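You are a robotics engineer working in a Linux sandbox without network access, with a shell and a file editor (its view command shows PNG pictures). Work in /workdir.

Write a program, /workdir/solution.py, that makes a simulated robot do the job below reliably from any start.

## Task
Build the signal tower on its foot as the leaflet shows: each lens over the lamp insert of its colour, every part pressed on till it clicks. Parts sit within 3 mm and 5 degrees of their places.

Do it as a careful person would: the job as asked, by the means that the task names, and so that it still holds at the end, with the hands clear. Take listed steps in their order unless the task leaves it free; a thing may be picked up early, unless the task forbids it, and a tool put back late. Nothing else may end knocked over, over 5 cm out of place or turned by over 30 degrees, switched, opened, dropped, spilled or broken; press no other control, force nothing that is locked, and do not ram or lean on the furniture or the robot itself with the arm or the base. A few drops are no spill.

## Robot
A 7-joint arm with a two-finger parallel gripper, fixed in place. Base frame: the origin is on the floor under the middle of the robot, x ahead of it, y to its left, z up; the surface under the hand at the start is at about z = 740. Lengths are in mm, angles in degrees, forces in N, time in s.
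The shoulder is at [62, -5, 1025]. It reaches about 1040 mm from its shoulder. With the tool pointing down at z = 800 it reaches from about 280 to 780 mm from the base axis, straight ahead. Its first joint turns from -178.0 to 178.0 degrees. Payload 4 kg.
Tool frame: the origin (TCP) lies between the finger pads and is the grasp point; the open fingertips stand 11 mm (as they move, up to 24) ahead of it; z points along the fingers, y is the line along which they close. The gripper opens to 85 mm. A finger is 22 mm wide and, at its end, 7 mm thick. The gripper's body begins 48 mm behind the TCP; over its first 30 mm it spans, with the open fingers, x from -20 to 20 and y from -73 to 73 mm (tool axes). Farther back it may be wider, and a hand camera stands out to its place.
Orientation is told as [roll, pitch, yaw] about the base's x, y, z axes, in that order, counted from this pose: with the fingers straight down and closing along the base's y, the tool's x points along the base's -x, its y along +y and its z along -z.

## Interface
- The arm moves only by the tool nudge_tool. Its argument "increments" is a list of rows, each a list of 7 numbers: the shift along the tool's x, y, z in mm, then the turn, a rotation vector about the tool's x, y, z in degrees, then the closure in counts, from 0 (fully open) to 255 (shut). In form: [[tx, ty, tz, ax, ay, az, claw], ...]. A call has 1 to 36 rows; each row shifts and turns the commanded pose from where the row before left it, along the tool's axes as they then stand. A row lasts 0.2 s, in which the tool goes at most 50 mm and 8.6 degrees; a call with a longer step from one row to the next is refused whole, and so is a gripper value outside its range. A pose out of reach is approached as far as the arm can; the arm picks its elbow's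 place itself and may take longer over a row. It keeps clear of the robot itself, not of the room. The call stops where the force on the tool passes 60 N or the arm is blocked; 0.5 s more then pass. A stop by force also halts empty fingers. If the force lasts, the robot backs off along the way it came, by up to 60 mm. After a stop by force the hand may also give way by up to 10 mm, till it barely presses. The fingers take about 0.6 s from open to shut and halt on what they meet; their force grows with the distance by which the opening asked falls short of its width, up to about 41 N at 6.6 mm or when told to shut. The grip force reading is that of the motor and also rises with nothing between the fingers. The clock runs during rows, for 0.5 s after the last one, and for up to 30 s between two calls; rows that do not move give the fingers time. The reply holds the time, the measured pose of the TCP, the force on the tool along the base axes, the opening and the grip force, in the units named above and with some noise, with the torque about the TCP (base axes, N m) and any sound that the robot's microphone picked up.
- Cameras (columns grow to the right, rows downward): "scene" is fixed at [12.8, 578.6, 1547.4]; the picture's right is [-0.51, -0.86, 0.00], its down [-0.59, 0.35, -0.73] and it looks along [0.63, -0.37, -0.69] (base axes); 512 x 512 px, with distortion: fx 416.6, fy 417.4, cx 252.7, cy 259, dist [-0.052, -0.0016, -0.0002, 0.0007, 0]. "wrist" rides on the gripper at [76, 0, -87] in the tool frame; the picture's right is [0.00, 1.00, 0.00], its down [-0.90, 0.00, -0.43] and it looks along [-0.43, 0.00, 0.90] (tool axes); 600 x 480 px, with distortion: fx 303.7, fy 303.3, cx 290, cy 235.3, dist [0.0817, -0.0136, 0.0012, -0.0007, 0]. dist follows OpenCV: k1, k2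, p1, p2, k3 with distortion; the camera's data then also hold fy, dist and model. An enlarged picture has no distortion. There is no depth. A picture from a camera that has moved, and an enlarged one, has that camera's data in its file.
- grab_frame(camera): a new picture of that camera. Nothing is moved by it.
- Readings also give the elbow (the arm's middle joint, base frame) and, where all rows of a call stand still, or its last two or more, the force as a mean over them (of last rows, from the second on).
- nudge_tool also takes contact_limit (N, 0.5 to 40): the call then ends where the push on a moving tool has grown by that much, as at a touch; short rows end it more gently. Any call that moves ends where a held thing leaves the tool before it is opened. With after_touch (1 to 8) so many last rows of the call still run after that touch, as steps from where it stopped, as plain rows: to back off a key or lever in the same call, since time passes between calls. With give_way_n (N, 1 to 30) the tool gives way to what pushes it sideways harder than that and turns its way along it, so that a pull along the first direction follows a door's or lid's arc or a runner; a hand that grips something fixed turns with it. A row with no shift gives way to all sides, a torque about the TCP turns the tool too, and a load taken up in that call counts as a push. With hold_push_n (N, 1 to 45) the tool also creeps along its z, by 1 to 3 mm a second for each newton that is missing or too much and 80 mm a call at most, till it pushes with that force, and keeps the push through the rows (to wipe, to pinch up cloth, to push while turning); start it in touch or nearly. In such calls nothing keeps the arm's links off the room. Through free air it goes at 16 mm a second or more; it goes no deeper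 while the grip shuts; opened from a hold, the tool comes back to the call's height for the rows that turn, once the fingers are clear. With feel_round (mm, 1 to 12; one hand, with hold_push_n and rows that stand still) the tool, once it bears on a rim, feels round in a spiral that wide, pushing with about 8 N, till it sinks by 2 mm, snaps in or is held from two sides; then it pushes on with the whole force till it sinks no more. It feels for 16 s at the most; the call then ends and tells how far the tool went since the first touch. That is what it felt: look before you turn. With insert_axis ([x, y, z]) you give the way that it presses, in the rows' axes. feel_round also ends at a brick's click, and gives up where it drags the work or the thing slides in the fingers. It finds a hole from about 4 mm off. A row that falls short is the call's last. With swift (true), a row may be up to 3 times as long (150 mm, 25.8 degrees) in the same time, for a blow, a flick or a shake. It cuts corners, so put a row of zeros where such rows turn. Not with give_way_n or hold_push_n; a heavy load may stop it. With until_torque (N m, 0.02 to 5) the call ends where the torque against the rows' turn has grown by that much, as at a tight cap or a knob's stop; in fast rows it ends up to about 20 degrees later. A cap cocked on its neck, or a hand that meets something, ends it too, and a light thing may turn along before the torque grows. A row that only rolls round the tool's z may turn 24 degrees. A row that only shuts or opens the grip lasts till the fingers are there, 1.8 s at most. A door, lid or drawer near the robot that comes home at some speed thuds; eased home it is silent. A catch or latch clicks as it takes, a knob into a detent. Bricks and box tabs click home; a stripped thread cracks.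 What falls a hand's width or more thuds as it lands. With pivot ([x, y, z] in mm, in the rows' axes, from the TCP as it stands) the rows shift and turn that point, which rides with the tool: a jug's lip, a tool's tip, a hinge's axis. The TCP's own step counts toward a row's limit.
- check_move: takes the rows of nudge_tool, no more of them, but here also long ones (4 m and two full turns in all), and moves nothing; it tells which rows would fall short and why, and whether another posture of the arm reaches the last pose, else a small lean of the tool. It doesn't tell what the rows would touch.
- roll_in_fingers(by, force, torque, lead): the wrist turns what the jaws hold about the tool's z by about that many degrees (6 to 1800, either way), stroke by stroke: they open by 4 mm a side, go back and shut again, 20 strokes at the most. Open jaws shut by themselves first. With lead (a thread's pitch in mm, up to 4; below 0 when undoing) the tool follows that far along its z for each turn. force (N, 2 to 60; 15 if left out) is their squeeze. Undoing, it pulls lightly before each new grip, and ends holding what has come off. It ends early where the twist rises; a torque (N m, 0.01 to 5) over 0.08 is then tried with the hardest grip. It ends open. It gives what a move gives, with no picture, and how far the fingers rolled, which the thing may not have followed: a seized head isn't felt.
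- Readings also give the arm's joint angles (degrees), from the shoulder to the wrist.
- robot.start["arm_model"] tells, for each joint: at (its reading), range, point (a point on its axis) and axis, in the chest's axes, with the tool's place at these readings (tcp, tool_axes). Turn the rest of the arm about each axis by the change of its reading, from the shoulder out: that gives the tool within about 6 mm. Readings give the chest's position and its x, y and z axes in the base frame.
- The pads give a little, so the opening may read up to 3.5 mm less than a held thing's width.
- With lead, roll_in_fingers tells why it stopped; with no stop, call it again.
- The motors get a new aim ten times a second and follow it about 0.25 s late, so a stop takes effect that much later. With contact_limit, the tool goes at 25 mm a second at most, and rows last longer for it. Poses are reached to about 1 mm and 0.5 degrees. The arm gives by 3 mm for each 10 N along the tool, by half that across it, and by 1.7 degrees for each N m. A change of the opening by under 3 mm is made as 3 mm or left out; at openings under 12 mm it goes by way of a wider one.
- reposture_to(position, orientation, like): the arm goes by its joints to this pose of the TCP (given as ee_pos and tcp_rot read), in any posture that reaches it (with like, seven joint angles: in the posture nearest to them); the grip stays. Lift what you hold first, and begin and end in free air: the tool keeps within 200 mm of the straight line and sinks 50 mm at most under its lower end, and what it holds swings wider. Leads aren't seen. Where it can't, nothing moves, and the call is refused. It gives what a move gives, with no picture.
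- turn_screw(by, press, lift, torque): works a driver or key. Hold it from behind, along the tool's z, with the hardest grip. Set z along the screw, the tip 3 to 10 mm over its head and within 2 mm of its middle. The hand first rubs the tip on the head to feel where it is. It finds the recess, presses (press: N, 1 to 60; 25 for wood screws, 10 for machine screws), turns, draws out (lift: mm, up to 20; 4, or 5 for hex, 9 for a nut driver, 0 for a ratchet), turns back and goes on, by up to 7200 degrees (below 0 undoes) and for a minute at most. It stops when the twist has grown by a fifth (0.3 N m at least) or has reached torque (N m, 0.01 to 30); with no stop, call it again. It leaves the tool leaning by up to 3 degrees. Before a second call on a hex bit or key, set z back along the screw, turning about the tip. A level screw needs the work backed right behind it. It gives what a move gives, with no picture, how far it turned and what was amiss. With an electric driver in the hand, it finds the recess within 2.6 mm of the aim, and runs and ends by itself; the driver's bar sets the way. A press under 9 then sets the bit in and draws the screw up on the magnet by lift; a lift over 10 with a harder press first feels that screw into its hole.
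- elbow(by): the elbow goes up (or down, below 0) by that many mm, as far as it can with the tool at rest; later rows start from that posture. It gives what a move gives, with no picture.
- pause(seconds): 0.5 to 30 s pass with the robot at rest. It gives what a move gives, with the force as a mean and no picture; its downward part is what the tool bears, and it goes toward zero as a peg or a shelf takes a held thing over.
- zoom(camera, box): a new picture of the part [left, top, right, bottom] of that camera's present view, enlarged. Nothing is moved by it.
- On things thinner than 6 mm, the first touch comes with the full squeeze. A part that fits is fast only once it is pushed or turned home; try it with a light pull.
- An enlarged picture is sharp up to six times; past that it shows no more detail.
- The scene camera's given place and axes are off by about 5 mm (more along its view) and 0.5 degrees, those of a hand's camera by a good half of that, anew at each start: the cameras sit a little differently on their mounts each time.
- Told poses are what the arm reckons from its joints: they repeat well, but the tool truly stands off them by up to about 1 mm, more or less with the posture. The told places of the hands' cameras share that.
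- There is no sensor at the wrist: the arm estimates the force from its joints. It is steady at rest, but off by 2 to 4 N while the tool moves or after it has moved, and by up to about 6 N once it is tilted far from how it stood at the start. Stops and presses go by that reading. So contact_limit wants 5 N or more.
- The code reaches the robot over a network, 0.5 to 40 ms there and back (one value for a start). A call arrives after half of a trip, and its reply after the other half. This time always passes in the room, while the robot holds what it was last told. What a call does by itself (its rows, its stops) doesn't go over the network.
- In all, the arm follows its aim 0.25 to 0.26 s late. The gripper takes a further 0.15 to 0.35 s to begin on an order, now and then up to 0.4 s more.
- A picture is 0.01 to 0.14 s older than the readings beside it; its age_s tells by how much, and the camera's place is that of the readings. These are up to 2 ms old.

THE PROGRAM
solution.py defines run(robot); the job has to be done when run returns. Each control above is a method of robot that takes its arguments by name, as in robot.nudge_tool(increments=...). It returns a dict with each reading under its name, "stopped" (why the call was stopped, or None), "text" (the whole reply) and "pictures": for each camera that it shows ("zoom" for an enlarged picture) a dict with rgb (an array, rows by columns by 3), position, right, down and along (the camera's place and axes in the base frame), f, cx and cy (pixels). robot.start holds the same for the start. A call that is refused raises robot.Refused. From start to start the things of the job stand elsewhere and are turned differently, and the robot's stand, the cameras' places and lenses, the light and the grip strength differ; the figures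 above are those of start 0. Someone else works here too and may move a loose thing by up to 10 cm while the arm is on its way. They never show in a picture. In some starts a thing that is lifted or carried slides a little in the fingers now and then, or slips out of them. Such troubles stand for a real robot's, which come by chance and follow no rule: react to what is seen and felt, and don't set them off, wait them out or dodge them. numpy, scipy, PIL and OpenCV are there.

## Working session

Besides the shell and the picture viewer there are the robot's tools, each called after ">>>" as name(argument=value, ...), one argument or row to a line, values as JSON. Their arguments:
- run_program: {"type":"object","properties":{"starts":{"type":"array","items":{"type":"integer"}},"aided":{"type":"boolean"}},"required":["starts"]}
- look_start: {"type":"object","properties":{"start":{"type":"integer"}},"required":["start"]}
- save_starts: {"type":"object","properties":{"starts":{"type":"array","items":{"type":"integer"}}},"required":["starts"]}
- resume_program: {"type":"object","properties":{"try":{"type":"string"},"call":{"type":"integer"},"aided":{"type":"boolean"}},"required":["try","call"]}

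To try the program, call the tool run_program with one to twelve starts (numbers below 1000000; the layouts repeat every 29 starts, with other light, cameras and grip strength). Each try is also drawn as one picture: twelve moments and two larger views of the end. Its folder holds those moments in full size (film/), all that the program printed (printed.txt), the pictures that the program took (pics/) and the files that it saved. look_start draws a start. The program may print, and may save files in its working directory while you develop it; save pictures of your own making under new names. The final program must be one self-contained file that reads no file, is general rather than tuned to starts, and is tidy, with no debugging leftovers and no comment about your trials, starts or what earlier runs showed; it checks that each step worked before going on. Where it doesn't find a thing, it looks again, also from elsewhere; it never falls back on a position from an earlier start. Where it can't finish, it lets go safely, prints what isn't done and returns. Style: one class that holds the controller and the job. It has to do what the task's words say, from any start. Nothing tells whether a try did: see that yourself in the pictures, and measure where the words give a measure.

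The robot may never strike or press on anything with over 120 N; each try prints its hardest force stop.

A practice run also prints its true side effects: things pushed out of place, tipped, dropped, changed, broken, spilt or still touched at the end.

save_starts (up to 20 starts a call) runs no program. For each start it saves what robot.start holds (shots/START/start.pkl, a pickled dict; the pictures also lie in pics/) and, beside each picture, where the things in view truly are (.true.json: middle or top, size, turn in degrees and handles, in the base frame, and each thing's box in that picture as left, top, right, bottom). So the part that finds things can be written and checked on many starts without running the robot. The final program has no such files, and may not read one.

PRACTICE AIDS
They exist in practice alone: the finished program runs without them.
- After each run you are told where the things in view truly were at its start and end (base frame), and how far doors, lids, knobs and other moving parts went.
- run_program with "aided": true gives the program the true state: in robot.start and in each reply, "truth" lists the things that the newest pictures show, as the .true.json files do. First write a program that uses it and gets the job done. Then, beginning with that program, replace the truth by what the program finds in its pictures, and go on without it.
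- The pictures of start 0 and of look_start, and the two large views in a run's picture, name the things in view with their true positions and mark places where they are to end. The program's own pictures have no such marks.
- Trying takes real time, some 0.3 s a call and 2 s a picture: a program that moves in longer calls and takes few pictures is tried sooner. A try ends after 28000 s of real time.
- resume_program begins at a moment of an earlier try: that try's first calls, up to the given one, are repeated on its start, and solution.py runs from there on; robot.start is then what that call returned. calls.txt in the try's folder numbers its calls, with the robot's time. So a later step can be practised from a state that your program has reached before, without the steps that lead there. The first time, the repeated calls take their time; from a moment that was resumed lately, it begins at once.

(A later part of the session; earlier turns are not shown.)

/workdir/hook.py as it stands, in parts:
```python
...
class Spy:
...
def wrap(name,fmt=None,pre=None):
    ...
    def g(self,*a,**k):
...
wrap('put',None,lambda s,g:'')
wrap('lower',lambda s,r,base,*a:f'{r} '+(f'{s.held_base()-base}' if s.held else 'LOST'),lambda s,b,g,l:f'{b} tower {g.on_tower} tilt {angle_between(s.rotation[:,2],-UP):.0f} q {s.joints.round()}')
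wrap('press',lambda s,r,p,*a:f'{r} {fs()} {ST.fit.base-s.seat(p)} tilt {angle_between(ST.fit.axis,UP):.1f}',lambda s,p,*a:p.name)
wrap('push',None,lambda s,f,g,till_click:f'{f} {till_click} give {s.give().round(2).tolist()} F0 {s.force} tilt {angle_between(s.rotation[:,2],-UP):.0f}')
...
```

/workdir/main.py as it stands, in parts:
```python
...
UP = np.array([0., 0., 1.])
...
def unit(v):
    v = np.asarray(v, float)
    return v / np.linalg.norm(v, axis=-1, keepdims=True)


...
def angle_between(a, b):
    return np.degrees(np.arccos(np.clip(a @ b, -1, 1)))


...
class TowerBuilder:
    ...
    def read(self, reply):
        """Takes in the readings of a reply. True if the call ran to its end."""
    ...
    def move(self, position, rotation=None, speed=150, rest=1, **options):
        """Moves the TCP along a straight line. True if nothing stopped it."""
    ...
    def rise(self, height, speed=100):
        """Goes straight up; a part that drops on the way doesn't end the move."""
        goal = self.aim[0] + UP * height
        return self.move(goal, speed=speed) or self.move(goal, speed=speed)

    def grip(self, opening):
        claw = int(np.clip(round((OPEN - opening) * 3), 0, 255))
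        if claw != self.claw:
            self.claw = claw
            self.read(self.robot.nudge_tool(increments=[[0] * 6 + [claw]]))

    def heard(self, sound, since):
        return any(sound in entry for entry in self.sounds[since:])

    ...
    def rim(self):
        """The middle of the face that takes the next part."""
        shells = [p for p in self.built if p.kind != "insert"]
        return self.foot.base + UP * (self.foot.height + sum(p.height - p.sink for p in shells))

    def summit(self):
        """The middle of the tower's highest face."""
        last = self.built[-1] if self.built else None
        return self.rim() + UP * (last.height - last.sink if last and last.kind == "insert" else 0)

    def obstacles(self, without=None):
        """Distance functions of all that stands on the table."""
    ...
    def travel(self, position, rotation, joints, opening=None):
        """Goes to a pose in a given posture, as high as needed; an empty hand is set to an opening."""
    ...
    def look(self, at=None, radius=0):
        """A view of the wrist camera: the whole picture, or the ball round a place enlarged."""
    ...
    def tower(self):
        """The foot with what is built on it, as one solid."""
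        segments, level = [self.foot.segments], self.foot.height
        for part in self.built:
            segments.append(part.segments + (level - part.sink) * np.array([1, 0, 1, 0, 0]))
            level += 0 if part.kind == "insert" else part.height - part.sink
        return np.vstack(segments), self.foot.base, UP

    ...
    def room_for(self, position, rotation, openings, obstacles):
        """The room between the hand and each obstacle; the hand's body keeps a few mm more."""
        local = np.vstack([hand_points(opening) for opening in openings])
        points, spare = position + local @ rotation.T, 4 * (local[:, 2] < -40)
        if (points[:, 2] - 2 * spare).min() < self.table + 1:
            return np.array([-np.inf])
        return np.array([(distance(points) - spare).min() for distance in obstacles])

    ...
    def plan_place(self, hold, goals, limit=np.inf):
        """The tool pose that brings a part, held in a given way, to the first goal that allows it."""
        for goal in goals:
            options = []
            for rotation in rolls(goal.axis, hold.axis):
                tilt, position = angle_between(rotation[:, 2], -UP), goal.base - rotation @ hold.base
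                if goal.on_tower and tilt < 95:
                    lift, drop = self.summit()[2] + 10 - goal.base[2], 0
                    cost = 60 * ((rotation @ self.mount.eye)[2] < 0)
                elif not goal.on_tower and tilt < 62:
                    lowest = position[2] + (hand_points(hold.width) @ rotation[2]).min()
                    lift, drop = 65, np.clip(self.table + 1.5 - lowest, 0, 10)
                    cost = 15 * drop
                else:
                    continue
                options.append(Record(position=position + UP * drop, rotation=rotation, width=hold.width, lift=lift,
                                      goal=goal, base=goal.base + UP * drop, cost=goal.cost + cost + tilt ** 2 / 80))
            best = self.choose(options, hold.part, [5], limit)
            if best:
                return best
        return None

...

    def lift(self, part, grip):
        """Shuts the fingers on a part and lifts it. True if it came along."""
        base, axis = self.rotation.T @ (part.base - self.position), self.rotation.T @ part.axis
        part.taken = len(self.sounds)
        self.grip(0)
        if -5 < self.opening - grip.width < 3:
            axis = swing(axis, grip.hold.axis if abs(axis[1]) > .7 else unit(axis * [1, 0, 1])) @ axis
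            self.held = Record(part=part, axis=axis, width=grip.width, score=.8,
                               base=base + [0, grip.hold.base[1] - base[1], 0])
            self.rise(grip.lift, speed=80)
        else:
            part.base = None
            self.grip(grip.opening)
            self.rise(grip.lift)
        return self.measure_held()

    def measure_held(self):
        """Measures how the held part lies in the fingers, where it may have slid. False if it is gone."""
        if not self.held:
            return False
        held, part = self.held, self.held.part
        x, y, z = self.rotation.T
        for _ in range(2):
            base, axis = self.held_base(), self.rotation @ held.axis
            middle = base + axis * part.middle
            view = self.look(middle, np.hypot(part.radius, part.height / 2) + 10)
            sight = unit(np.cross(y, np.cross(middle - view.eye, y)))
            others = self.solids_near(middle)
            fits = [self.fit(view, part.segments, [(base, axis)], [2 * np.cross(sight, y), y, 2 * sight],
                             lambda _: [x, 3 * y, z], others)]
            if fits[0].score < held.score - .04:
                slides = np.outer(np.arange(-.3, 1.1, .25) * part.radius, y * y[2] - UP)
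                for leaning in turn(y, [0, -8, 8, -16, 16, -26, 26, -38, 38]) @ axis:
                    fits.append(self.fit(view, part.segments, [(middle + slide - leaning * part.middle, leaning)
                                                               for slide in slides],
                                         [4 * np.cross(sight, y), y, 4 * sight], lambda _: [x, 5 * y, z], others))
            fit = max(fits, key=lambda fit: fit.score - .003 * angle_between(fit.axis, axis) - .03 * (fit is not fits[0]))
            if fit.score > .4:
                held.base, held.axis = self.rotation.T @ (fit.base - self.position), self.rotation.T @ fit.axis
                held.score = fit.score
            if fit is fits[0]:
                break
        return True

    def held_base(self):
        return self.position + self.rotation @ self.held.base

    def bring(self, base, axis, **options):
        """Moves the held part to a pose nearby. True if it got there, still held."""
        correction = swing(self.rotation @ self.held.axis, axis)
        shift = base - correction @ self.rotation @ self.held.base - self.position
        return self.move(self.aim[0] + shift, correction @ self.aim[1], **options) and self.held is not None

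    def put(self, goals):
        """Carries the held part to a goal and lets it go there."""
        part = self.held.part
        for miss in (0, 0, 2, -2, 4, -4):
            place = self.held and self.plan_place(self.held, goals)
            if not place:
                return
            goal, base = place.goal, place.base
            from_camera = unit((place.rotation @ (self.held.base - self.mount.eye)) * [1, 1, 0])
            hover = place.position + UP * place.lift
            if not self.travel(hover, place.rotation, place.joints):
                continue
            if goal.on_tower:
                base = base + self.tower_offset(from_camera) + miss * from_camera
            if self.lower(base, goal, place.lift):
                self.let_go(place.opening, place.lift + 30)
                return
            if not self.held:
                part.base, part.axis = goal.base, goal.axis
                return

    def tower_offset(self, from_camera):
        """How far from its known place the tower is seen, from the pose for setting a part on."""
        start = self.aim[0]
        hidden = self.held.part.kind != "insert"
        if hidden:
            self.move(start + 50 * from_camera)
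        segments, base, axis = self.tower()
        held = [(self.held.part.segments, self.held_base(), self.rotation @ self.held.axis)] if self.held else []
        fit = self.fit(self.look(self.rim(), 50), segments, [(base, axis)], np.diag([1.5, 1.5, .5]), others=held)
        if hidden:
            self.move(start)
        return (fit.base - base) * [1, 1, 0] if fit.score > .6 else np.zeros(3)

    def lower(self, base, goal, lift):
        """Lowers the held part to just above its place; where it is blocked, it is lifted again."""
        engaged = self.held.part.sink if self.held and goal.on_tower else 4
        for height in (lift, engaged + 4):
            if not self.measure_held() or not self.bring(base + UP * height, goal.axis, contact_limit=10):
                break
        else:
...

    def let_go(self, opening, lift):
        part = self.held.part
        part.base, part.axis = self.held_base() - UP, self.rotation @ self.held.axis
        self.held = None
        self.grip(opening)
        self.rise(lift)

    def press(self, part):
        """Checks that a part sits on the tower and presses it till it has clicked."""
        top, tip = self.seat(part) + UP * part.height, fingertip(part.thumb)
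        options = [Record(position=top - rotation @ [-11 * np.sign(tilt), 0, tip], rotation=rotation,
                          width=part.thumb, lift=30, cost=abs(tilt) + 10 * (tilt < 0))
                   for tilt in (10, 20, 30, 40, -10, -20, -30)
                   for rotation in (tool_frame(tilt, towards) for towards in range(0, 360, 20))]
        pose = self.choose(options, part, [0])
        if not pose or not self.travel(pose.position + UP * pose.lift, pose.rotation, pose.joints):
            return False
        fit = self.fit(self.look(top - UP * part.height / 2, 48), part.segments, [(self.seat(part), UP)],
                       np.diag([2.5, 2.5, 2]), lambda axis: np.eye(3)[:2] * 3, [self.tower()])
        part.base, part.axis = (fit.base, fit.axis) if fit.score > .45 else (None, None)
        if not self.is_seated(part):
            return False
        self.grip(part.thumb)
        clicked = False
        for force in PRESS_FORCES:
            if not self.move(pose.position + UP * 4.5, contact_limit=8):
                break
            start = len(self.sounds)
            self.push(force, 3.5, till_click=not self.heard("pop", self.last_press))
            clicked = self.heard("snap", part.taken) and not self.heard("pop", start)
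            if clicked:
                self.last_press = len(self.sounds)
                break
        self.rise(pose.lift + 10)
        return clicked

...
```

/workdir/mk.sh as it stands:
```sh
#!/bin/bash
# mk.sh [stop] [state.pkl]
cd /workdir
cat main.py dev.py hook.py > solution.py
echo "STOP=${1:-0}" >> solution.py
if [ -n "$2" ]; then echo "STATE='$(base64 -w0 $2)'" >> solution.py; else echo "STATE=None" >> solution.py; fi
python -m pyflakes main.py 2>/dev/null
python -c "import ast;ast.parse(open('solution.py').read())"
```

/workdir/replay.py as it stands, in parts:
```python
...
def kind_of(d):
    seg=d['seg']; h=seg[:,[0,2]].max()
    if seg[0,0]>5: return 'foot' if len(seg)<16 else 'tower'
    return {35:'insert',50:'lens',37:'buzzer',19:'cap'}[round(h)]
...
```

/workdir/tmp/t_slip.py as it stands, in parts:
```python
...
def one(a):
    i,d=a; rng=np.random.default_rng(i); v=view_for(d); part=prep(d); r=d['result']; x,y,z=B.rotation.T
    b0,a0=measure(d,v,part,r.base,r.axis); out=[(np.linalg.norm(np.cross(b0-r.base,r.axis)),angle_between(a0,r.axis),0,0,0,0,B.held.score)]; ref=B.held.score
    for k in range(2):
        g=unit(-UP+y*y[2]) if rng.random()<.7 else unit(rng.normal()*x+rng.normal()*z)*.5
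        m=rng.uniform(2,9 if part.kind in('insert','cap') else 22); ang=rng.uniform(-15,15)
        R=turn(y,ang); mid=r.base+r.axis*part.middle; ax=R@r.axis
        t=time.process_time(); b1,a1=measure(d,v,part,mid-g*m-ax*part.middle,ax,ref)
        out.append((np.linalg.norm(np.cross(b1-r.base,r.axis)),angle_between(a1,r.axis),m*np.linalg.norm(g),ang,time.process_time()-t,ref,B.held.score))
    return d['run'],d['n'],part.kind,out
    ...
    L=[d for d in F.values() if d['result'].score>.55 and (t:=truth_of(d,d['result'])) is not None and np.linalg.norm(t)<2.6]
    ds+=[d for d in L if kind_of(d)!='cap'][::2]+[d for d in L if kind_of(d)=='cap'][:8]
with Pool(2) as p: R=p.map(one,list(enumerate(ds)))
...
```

```bash
cd /workdir && python - <<'EOF'
s=open('main.py').read()
def rep(a,b,n=1):
    global s
    assert s.count(a)==n,(s.count(a),a)
    s=s.replace(a,b)
def between(a,b,new):
    global s
    i=s.index(a); j=s.index(b,i); s=s[:i]+new+s[j:]
rep("if fits[0].score < held.score - .04:","if fits[0].score < min(held.score - .04, .74):")
rep('''            fit = max(fits, key=lambda fit: fit.score - .003 * angle_between(fit.axis, axis) - .03 * (fit is not fits[0]))
''','''            fit = max(fits, key=lambda fit: fit.score - .004 * angle_between(fit.axis, axis)
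                      - .002 * np.linalg.norm(fit.base - base) - .04 * (fit is not fits[0]))
''')
rep("lift, drop = self.summit()[2] + 10 - goal.base[2], 0","lift, drop = self.summit()[2] + hold.part.radius - goal.base[2], 0")
between('    def lift(self, part, grip):','    def measure_held(self):','''    def lift(self, part, grip):
        """Shuts the fingers on a part and lifts it; one that slides far is set back. True if it is held."""
        base, axis = self.rotation.T @ (part.base - self.position), self.rotation.T @ part.axis
        part.taken = len(self.sounds)
        self.grip(0)
        if not -5 < self.opening - grip.width < 3:
            part.base = None
            self.grip(grip.opening)
            self.rise(grip.lift)
            return False
        base[1], axis = grip.hold.base[1], grip.hold.axis if abs(axis[1]) > .7 else unit(axis * [1, 0, 1])
        self.held = Record(part=part, base=base, axis=axis, width=grip.width, score=1)
        self.rise(grip.lift, speed=80)
        if self.measure_held():
            slide = self.held.base - base + (self.held.axis - axis) * part.middle
            if (np.linalg.norm(slide) > 2 + .4 * part.radius
                    and self.lower(Record(base=part.base, axis=part.axis, on_tower=False), grip.lift)):
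                self.let_go(grip.opening, grip.lift)
        return self.held is not None

''')
between('    def put(self, goals):','    def let_go(self','''    def put(self, goals):
        """Carries the held part to a goal and lets it go there."""
        part = self.held.part
        for miss in (0, 0, 2, -2, 4, -4):
            place = self.held and self.plan_place(self.held, goals)
            if not place:
                return
            if not self.travel(place.position + UP * place.lift, place.rotation, place.joints):
                continue
            if self.lower(place.goal, place.lift, miss):
                self.let_go(place.opening, place.lift + 20)
                return
            if not self.held:
                part.base, part.axis = place.goal.base, place.goal.axis

    def lower(self, goal, lift, miss=0):
        """Lowers the held part to just above its goal; where it is blocked, it is lifted again."""
        base = goal.base
        if self.measure_held() and self.bring(base + UP * lift, goal.axis, contact_limit=10):
            engaged, rest = (self.held.part.sink, 2.2) if goal.on_tower else (4, 1)
            if goal.on_tower:
                from_camera = unit((self.rotation @ (self.held.base - self.mount.eye)) * [1, 1, 0])
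                base = base + self.tower_offset(from_camera) + miss * from_camera
            if self.measure_held() and self.bring(base + UP * (engaged + 4), goal.axis, contact_limit=10):
                if self.measure_held() and np.linalg.norm((self.held_base() - base)[:2]) > .5:
                    self.bring(base + UP * (engaged + 3), goal.axis, contact_limit=10)
                for limit, slack in ((8, 4.5), (10, max(.65 * engaged, 4.5))):
                    if self.held:
                        self.bring(base + UP * rest, goal.axis, speed=12, contact_limit=limit)
                    if self.held and self.held_base()[2] < base[2] + slack:
                        return True
        self.rise(max(base[2] + lift - self.held_base()[2], 0) if self.held else lift)
        return False

    def tower_offset(self, from_camera):
        """How far from its known place the tower is seen, from beside the pose for setting a part on."""
        start, part, offset = self.aim[0], self.held.part, np.zeros(3)
        sideways = self.rotation[:, 1] * [1, 1, 0] * (part.radius + 55)
        segments, base, axis = self.tower()
        for shift in (from_camera * (0 if part.kind == "insert" else 45), sideways, -sideways):
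            if any(self.room_for(start + share * shift, self.rotation, [self.opening], self.obstacles()).min() < 4
                   for share in (.5, 1)):
                continue
            if shift.any() and not self.move(start + shift, speed=80) or not self.held:
                break
            fit = self.fit(self.look(self.rim(), 50), segments, [(base, axis)], np.diag([1.5, 1.5, .5]),
                           others=[(part.segments, self.held_base(), self.rotation @ self.held.axis)])
            if fit.score > .6 and fit.seen > .4:
                offset = (fit.base - base) * [1, 1, 0]
                break
        self.move(start, speed=80)
        return offset

''')
rep('''lift=lift,
                                      goal=goal, base=goal.base + UP * drop, cost=goal.cost + cost + tilt ** 2 / 80))''','''lift=lift,
                                      goal=Record(base=goal.base + UP * drop, axis=goal.axis, on_tower=goal.on_tower),
                                      cost=goal.cost + cost + tilt ** 2 / 80))''')
rep('till_click=not self.heard("pop", self.last_press))','till_click=part.thumb and not self.heard("pop", self.last_press))')
open('main.py','w').write(s)
s=open('hook.py').read()
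between("wrap('lower'","wrap('press'","""wrap('lower',lambda s,r,g,*a:f'{r} '+(f'{s.held_base()-g.base}' if s.held else 'LOST'),lambda s,g,l,m=0:f'{g.base} tower {g.on_tower} tilt {angle_between(s.rotation[:,2],-UP):.0f} q {s.joints.round()}')
""")
open('hook.py','w').write(s)
s=open('tmp/t_slip.py').read()
rep("ds+=[d for d in L if kind_of(d)!='cap'][::2]+[d for d in L if kind_of(d)=='cap'][:8]","ds+=[d for d in L if kind_of(d)!='cap'][::3]+[d for d in L if kind_of(d)=='cap'][:4]")
rep("ang=rng.uniform(-15,15)","ang=rng.uniform(-15,15)*(1 if part.kind=='insert' else .5)")
rep("<2.6]","<4.6]")
open('tmp/t_slip.py','w').write(s)
EOF
./mk.sh; time python tmp/t_slip.py 024_start13 024_start17 024_start23 024_start5; grep -h tower_offset runs/024*/log.txt | awk '{printf "%s ", $6}'
```

```text
start13 45 insert err 1.0 8.1 slip 8 12 0.87/0.90; start13 208 insert err 0.5 7.8 slip 8 8 0.94/0.81; start13 208 insert err 0.4 8.3 slip 4 11 0.94/0.81; start13 406 buzzer err 0.5 8.5 slip 18 -2 0.85/0.91; start13 406 buzzer err 0.5 8.5 slip 13 -5 0.85/0.91; start13 416 buzzer err 0.8 7.7 slip 11 -6 0.85/0.92; start13 416 buzzer err 0.8 7.7 slip 14 -7 0.85/0.92; start17 169 insert err 0.9 6.4 slip 9 9 0.94/0.84; start17 179 insert err 1.1 7.0 slip 8 14 0.96/0.78; start17 305 insert err 0.5 7.3 slip 6 12 0.92/0.78; start23 118 insert err 1.0 6.4 slip 6 8 0.97/0.83; start5 71 insert err 1.0 6.5 slip 7 8 1.00/0.90; start5 71 insert err 1.0 6.7 slip 7 13 1.00/0.90; start5 127 insert err 0.4 6.7 slip 2 11 0.86/0.81; start5 127 insert err 0.5 7.2 slip 9 4 0.86/0.82; start5 337 buzzer err 0.5 8.9 slip 13 -7 0.80/0.85; start5 348 buzzer err 0.6 8.0 slip 8 -3 0.83/0.89; start5 348 buzzer err 3.3 5.8 slip 10 -5 0.83/0.84; 
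('buzzer', False) 6 median [0. 0.] p90 [0. 0.] bad 0 cpu 0.0
('buzzer', True) 12 median [0.5 6.7] p90 [0.8 8.5] bad 7 cpu 0.6
('cap', False) 16 median [0. 0.] p90 [0.  0.1] bad 0 cpu 0.0
('cap', True) 32 median [0.  0.1] p90 [0.2 2.8] bad 0 cpu 0.4
('insert', False) 32 median [0. 0.] p90 [0.1 0.1] bad 0 cpu 0.0
('insert', True) 64 median [0.1 0.1] p90 [0.8 6.7] bad 11 cpu 0.3
('lens', False) 24 median [0. 0.] p90 [0.  0.1] bad 0 cpu 0.0
('lens', True) 48 median [0. 0.] p90 [0.  0.2] bad 0 cpu 1.2
0.68/0.32 0.90/0.98 0.89/0.73 0.90/1.00 0.56/0.28 0.59/0.27 0.56/0.27 0.83/0.64 0.79/1.00 0.84/0.51 0.73/1.00 0.78/1.00 0.92/1.00 0.67/0.34 0.85/1.00 0.78/0.28 0.79/0.28 0.96/1.00 0.91/0.55 0.89/1.00 0.67/0.20 0.00/0.00 0.80/1.00 0.95/1.00 0.87/0.85 0.89/0.85 0.80/0.30 0.87/0.71 0.82/0.30 0.80/0.30 0.84/1.00 0.92/0.45 0.88/1.00 0.74/1.00 0.93/0.95 0.65/0.28 0.82/1.00 0.72/0.31 0.93/1.00 0.92/0.57 0.82/1.00 0.89/0.46 0.82/1.00 0.64/1.00 0.68/1.00 
real	1m10.671s
user	2m10.965s
sys	0m0.295s
```

```bash
cd /workdir && ls && cat mk.sh summ.sh && wc -l main.py && sed -n 1,330p main.py
```

```text
base.py
dev.py
hook.py
k0.py
kin.py
main.py
mk.sh
mont.py
off1.py
ortho.py
pics
replay.py
runs
shots
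solution.py
start0
summ.sh
t1.py
tmp
#!/bin/bash
# mk.sh [stop] [state.pkl]
cd /workdir
cat main.py dev.py hook.py > solution.py
echo "STOP=${1:-0}" >> solution.py
if [ -n "$2" ]; then echo "STATE='$(base64 -w0 $2)'" >> solution.py; else echo "STATE=None" >> solution.py; fi
python -m pyflakes main.py 2>/dev/null
python -c "import ast;ast.parse(open('solution.py').read())"
#!/bin/bash
for d in "$@"; do echo "## $d"; grep -h "calibrate\|REFUSED\|FAILED\|LOST\|pop\|thud\|-> False\|-> None\|tower False\|Traceback\|Error\|60 N\|make_room" $d/log.txt | sed 's/np.float64//g;s/array//g' | cut -c1-${W:-150} | head -${N:-14}; done
1349 main.py
"""Builds the signal tower on its foot, in the order of the leaflet.

Every part is a solid of revolution, so its pose is a base point and an axis.
Poses come from fitting a part's outline to the edges in the wrist camera's
pictures: on the table, in the fingers and on the tower alike. A part is picked
with a grip that also allows setting it on upright, is set on without force,
and is then pressed home with the fingertips. Lengths are in mm.
"""
from functools import lru_cache
from itertools import product
from types import SimpleNamespace as Record

import cv2
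import numpy as np
from scipy.ndimage import map_coordinates, maximum_filter
from scipy.spatial.transform import Rotation

# ---------------------------------------------------------------- the parts
ORDER = [(colour, kind) for colour in ("blue", "green", "orange", "red")
         for kind in ("insert", "lens")] + [("black", "buzzer"), ("grey", "cap")]

# Materials. The coloured ones are also the channels of a view, followed by brightness.
MATERIALS = ["blue", "green", "orange", "red", "brass", "black", "grey", "nothing"]
BRASS, BLACK, GREY, NOTHING, TOP = range(4, 9)
HUES = [(-137, 35), (126, 35), (20, 11), (3, 11), (37, 9)]  # middle and half width, degrees

# Outlines as (height, radius, material up to the next point); "own" is the part's colour.
# A "top" face is told from the rest of its material by its shading.
SOCKET = [(-7, 27, "black"), (-7, 22.7, "black"), (-1, 22.7, "black"), (0, 22, "black top"),
          (0, 8.9, "black"), (-9.3, 7.6, "brass"), (-9.3, 0, None)]
OUTLINES = {
    "insert": [(0, 0, "grey"), (0, 6.2, "grey"), (1.8, 7.5, "grey"), (9.8, 7.5, "own"),
               (9.8, 9.9, "own"), (33.5, 9.9, "own"), (35, 8.6, "own top"), (35, 0, None)],
    "lens": [(0, 0, "own"), (0, 27.5, "own"), (39.6, 27.5, "black")]
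            + [(s + 50, r, m) for s, r, m in SOCKET],
    "buzzer": [(0, 0, "own"), (0, 27, "own"), (30, 27, "own"), (30, 22.7, "own"),
               (35.5, 22.7, "own"), (37, 21.6, "own top"), (37, 0, None)],
    "cap": [(0, 0, "own"), (0, 27, "own"), (14, 27, "own top"), (17.5, 17, "own top"), (19, 0, None)],
    "foot": [(8, 38, "black"), (15, 38, "black"), (29, 27, "black")]
            + [(s + 53, r, m) for s, r, m in SOCKET],
}
# sink: how deep it enters the part below. band: the heights where the pads may hold it.
# bare: what must stay free of the fingers at its lower end. thumb: opening to press it with.
KINDS = {
    "insert": Record(height=35, radius=10, middle=22.5, sink=10, band=(11, 34), bare=12.5, thumb=0),
    "lens": Record(height=50, radius=27, middle=25, sink=7, band=(3, 42), bare=5, thumb=24),
    "buzzer": Record(height=37, radius=27, middle=17, sink=7, band=(3, 29), bare=4, thumb=0),
    "cap": Record(height=19, radius=27, middle=8, sink=7, band=(1, 14), bare=2.5, thumb=0),
    "foot": Record(height=53, radius=38, middle=25),
}
PLATE = np.array([55., 45., 8.])  # half length, half width and height of the foot's plate
HOLDER_HEIGHT = 16
LEAFLET = Record(width=420, height=270, lean=np.radians(23))
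PRESS_FORCES = (27, 27, 30, 33, 36)  # N, push by push
TRIES = 45  # for all parts together

# ---------------------------------------------------------------- the robot
UP = np.array([0., 0., 1.])
TOOL_DOWN = np.diag([-1., 1., -1.])
FLANGE = np.diag([-1., -1., 1.])
UPPER_ARM, FOREARM, HAND = 420.8, 314.4, 309.5
JOINT_AXES = np.array([[0, 0, 1], [0, 1, 0], [0, 0, -1], [0, 1, 0], [0, 0, -1], [0, 1, 0], [0, 0, -1.]])
JOINT_OFFSETS = (0, -11.8, 0, 13, 0, 0, 0)  # along each joint's axis
JOINT_LIMITS = np.array([170, 120, 170, 141, 170, 113, 170.])
JOINT_GIVE = np.array([1.06, 1.11, .71, .51, .15, .38, 0]) * 1e-6  # rad per N mm
TOOL_GIVE = .28  # mm per N
OPEN = 85.


def unit(v):
    v = np.asarray(v, float)
    return v / np.linalg.norm(v, axis=-1, keepdims=True)


def turn(axis, degrees):
    return Rotation.from_rotvec(np.multiply.outer(np.radians(degrees), axis)).as_matrix()


def heading(degrees):
    return np.array([np.cos(np.radians(degrees)), np.sin(np.radians(degrees)), 0.])


def azimuth(v):
    return np.degrees(np.arctan2(v[1], v[0]))


def square_to(axis):
    """Two unit vectors square to an axis; the first is level."""
    first = unit(np.cross(UP, axis)) if abs(axis[2]) < .99 else unit(np.cross([0, 1., 0], axis))
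    return first, np.cross(axis, first)


def rolls(axis, local_axis):
    """The tool's rotations, in steps of 15 degrees, that lay one of its directions along an axis."""
    world, local = (np.column_stack([*square_to(a), a]) for a in (axis, local_axis))
    return turn(axis, np.arange(0, 360, 15)) @ world @ local.T


def angle_between(a, b):
    return np.degrees(np.arccos(np.clip(a @ b, -1, 1)))


def swing(a, b):
    """The shortest rotation that takes direction a to direction b."""
    normal = np.cross(a, b)
    if np.linalg.norm(normal) < 1e-6:
        return np.eye(3) if a @ b > 0 else turn(square_to(a)[0], 180)
    return turn(unit(normal), np.degrees(np.arctan2(np.linalg.norm(normal), a @ b)))


def tool_frame(tilt, towards):
    """The tool leaning from straight down towards an azimuth, with the camera on that side."""
    return turn(UP, towards + 180) @ turn([0, 1., 0], tilt) @ TOOL_DOWN


def segments_of(colour, kind):
    """An outline as rows of (height, radius, next height, next radius, material)."""
    points = OUTLINES[kind]
    return np.array([[s, r, s2 + 1e-3, r2, MATERIALS.index(m.replace("own", colour).split()[0]) + TOP * ("top" in m)]
                     for (s, r, m), (s2, r2, _) in zip(points, points[1:])])


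def cast_solid(eye, rays, segments, base, axis):
    """The distance and material at which each ray meets a solid of revolution."""
    offset = eye - base
    s0, ds = offset @ axis, (rays @ axis)[:, None]
    s1, r1, s2, r2, material = segments.T
    slope = (r2 - r1) / (s2 - s1)
    reach = r1 + slope * (s0 - s1)
    a = 1 - ds ** 2 - (slope * ds) ** 2
    b = (rays @ offset)[:, None] - s0 * ds - reach * slope * ds
    c = offset @ offset - s0 ** 2 - reach ** 2
    with np.errstate(all="ignore"):
        root = np.sqrt(b * b - a * c)
        t = np.stack([(-b - root) / a, (-b + root) / a])
        share = (s0 + t * ds - s1) / (s2 - s1)
        t = np.where((share >= 0) & (share <= 1) & (t > 0), t, np.inf).min(0)
    depth = t.min(1)
    return depth, np.where(np.isfinite(depth), material[t.argmin(1)], NOTHING).astype(int)


def cast_boxes(eye, rays, boxes):
    """The distance at which each ray meets the first of some axis-aligned boxes."""
    with np.errstate(all="ignore"):
        t = (boxes[None] - eye) / rays[:, None, None]
    enter, leave = t.min(2).max(2), t.max(2).min(2)
    return np.where((enter < leave) & (enter > 0), enter, np.inf).min(1)


def fingertip(opening):
    """How far the fingertips stand ahead of the TCP."""
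    return np.sqrt(57.15 ** 2 - (opening / 2 - 6) ** 2) - 33


def hand_boxes(opening):
    """The fingers and their links as boxes in the tool frame: (lower corner, upper corner)."""
    half, tip = opening / 2, fingertip(opening)
    side = [[(-11, half, tip - 37.5), (11, half + 7, tip)],
            [(-11, half + 7, tip - 37.5), (11, half + 13, tip - 6)],
            [(-14, half, tip - 47), (14, half + 22, tip - 27)],
            [(-19, min(half, 18), tip - 66), (19, min(half + 40, 73), tip - 44)]]
    other = [[(lo[0], -hi[1], lo[2]), (hi[0], -lo[1], hi[2])] for lo, hi in side]
    span = 63 + opening / 8.5
    return np.array(side + other + [[(-20, -span, -100), (20, span, min(tip - 62, -44))]])


@lru_cache(maxsize=None)
def hand_points(opening):
    """Points on the hand, its cameras and the wrist in the tool frame."""
    boxes = [(box, 8) for box in hand_boxes(opening)[[0, 1, 4, 5]]]
    boxes += [(box, 16) for box in hand_boxes(opening)[[2, 3, 6, 7, 8]]]
    boxes += [(box, 18) for box in np.array([[(-55, -20, -122), (-30, 20, -83)],
                                             [(35, -15, -120), (101, 15, -82)],
                                             [(35, -48, -170), (79, 48, -136)]])]
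    points = []
    for (low, high), step in boxes:
        grid = np.array(list(product(*(np.linspace(a, b, int(np.ceil((b - a) / step)) + 1)
                                       for a, b in zip(low, high)))))
        points.append(grid[((grid == low) | (grid == high)).any(1)])
    ring = np.array([heading(a) for a in range(0, 360, 30)])
    points += [ring * (40 if z > -140 else 48) + UP * z for z in range(-80, -330, -22)]
    return np.vstack(points)


def cone(base, axis, length, radius, top_radius=None):
    """A cylinder or cut cone, as the function that gives points' distances from it."""
    slope = 0 if top_radius is None else (top_radius - radius) / length

    def distance(points):
        offset = points - base
        s = offset @ axis
        rho = np.sqrt(np.maximum((offset ** 2).sum(-1) - s ** 2, 0))
        side = (rho - radius - slope * np.clip(s, 0, length)) / np.hypot(1, slope)
        end = np.maximum(-s, s - length)
        return np.hypot(np.maximum(side, 0), np.maximum(end, 0)) + np.minimum(np.maximum(side, end), 0)
    return distance


def block(middle, yaw, half_length, half_width, top):
    """A block that stands on the table, as the function that gives points' distances from it."""
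    along, across = heading(yaw), heading(yaw + 90)

    def distance(points):
        offset = points - middle
        gaps = np.stack([np.abs(offset @ along) - half_length, np.abs(offset @ across) - half_width,
                         points[..., 2] - top])
        return np.linalg.norm(np.maximum(gaps, 0), axis=0) + np.minimum(gaps.max(0), 0)
    return distance


class TowerBuilder:
    """The controller of the arm and the job."""

    def __init__(self, robot):
        self.robot = robot
        self.sounds, self.last_press = [], 0
        self.claw = 0
        self.held = self.aim = None
        self.read(robot.start)
        self.shoulder = np.array(robot.start["chest position"]) + [60, 0, 0]
        picture = robot.start["pictures"]["wrist"]
        self.mount = self.camera_of(picture)
        self.mount.eye = self.rotation.T @ (self.mount.eye - self.position)
        self.mount.axes = self.rotation.T @ self.mount.axes
        self.mount_shift, self.mount_turn = np.zeros(3), np.zeros(3)
        self.table = 740.
        scene = self.camera_of(robot.start["pictures"]["scene"])
        self.middle = self.on_level(scene, scene.centre[None], self.table)[0]
        self.white = None
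        self.parts = [self.new_part(colour, kind) for colour, kind in ORDER]
        self.foot = self.new_part("black", "foot")
        self.built = []
        self.plate_yaw = self.holder = self.leaflet = None
        self.paper = []
        self.area = None

    @staticmethod
    def new_part(colour, kind):
        return Record(name=f"{colour} {kind}", colour=MATERIALS.index(colour), kind=kind, base=None,
                      axis=None, taken=0, segments=segments_of(colour, kind), **vars(KINDS[kind]))

    # ------------------------------------------------------------ controller
    def read(self, reply):
        """Takes in the readings of a reply. True if the call ran to its end."""
        self.position = np.array(reply["ee_pos"], float)
        self.rotation = Rotation.from_euler("xyz", reply["tcp_rot"], degrees=True).as_matrix() @ TOOL_DOWN
        self.joints = np.array(reply["joint angles"], float)
        self.opening = round(np.clip(reply["grip_width"], 0, OPEN) * 2) / 2
        self.force = np.array(reply.get("mean force", reply["force"]), float)
        self.sounds.append(str(reply.get("heard", "")))
        stopped = reply["stopped"]
        if (stopped or not self.aim or np.linalg.norm(self.aim[0] - self.position) > 1.5
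                or np.abs(self.aim[1] - self.rotation).max() > .02):
            self.aim = (self.position, self.rotation)
        if self.held and ("left the tool" in (stopped or "") or self.opening < self.held.width - 8):
            self.held.part.base = None
            self.held = None
        return not stopped

    def move(self, position, rotation=None, speed=150, rest=1, **options):
        """Moves the TCP along a straight line. True if nothing stopped it."""
        start, frame = self.aim
        rotation = frame if rotation is None else rotation
        spin = Rotation.from_matrix(frame.T @ rotation).as_rotvec()
        count = int(np.ceil(max(np.linalg.norm(position - start) / (speed * .2),
                                np.degrees(np.linalg.norm(spin)) / 5, 1)))
        rows = []
        for _ in range(count):
            rows.append([*(frame.T @ (position - start) / count).tolist(),
                         *np.degrees(spin / count).tolist(), self.claw])
            frame = frame @ Rotation.from_rotvec(spin / count).as_matrix()
        rows += [[0] * 6 + [self.claw]] * rest
        self.aim = (position, rotation)
        return all(self.read(self.robot.nudge_tool(increments=rows[i:i + 36], **options))
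                   for i in range(0, len(rows), 36))

    def rise(self, height, speed=100):
        """Goes straight up; a part that drops on the way doesn't end the move."""
        goal = self.aim[0] + UP * height
        return self.move(goal, speed=speed) or self.move(goal, speed=speed)

    def grip(self, opening):
        claw = int(np.clip(round((OPEN - opening) * 3), 0, 255))
        if claw != self.claw:
            self.claw = claw
            self.read(self.robot.nudge_tool(increments=[[0] * 6 + [claw]]))

    def heard(self, sound, since):
        return any(sound in entry for entry in self.sounds[since:])

    # ------------------------------------------------------------ kinematics
    def chain(self, joints):
        """For rows of joint angles: every joint's place and axis, and the TCP's pose."""
        joints = np.atleast_2d(joints)
        frame, place = np.eye(3)[None], np.tile(self.shoulder, (len(joints), 1))
        places, axes = [], []
        for i, length in enumerate((0, 0, UPPER_ARM, 0, FOREARM, 0, HAND)):
            frame = frame @ turn(JOINT_AXES[i], joints[:, i])
            places.append(place)
            axes.append(frame @ JOINT_AXES[i])
            place = place + length * frame[:, :, 2] + JOINT_OFFSETS[i] * axes[-1]
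        return Record(places=np.stack(places, 1), axes=np.stack(axes, 1), tcp=place, tool=frame @ FLANGE)

    def postures(self, position, rotation):
        """Joint angles that reach a pose, for several places of the elbow, and how awkward each is."""
        wrist = position - HAND * rotation[:, 2] - self.shoulder
        cosine = (wrist @ wrist - UPPER_ARM ** 2 - FOREARM ** 2) / (2 * UPPER_ARM * FOREARM)
        if abs(cosine) > .985:
            return np.zeros((0, 7)), np.zeros(0)
        q3 = np.radians(np.arange(-60, 61, 15))
        q4 = np.full_like(q3, np.arccos(cosine))
        out, side = FOREARM * np.sin(q4) * np.cos(q3), -FOREARM * np.sin(q4) * np.sin(q3)
        level = np.sqrt(np.maximum(wrist[0] ** 2 + wrist[1] ** 2 - side ** 2, 0))
        q1 = np.arctan2(wrist[1], wrist[0]) - np.arctan2(side, level)
        q2 = np.arctan2(level, wrist[2]) - np.arctan2(out, UPPER_ARM + FOREARM * cosine)
        arm = Rotation.from_euler("ZYZ", np.c_[q1, q2, -q3]).as_matrix() @ turn(JOINT_AXES[3], np.degrees(q4))
        m = arm.transpose(0, 2, 1) @ rotation @ FLANGE
        q = np.degrees(np.c_[q1, q2, q3, q4, -np.arctan2(m[:, 1, 2], m[:, 0, 2]),
                             np.arccos(np.clip(m[:, 2, 2], -1, 1)), -np.arctan2(m[:, 2, 1], -m[:, 2, 0])])
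        q = q[level > 100]
        q = (np.vstack([q, q * [1, 1, 1, 1, 1, -1, 1] + [0, 0, 0, 0, 180, 0, 180]]) + 180) % 360 - 180
        q = q[(np.abs(q) < JOINT_LIMITS).all(1) & (q[:, 1] > -5)]
        awkward = (np.abs(q) @ [0, 0, .4, 0, .12, 0, .08] + 2 * np.maximum(np.abs(q) - JOINT_LIMITS + 15, 0).sum(1)
                   + 2.5 * np.maximum(25 - np.abs(q[:, 5]), 0) + 1.5 * np.maximum(38 - q[:, 3], 0))
        return q, awkward

    def posture(self, position, rotation, near, lift=0):
        """The best posture for a pose that can also be reached so much higher, and its cost."""
        q, cost = self.postures(position, rotation)
        if lift and len(q):
```

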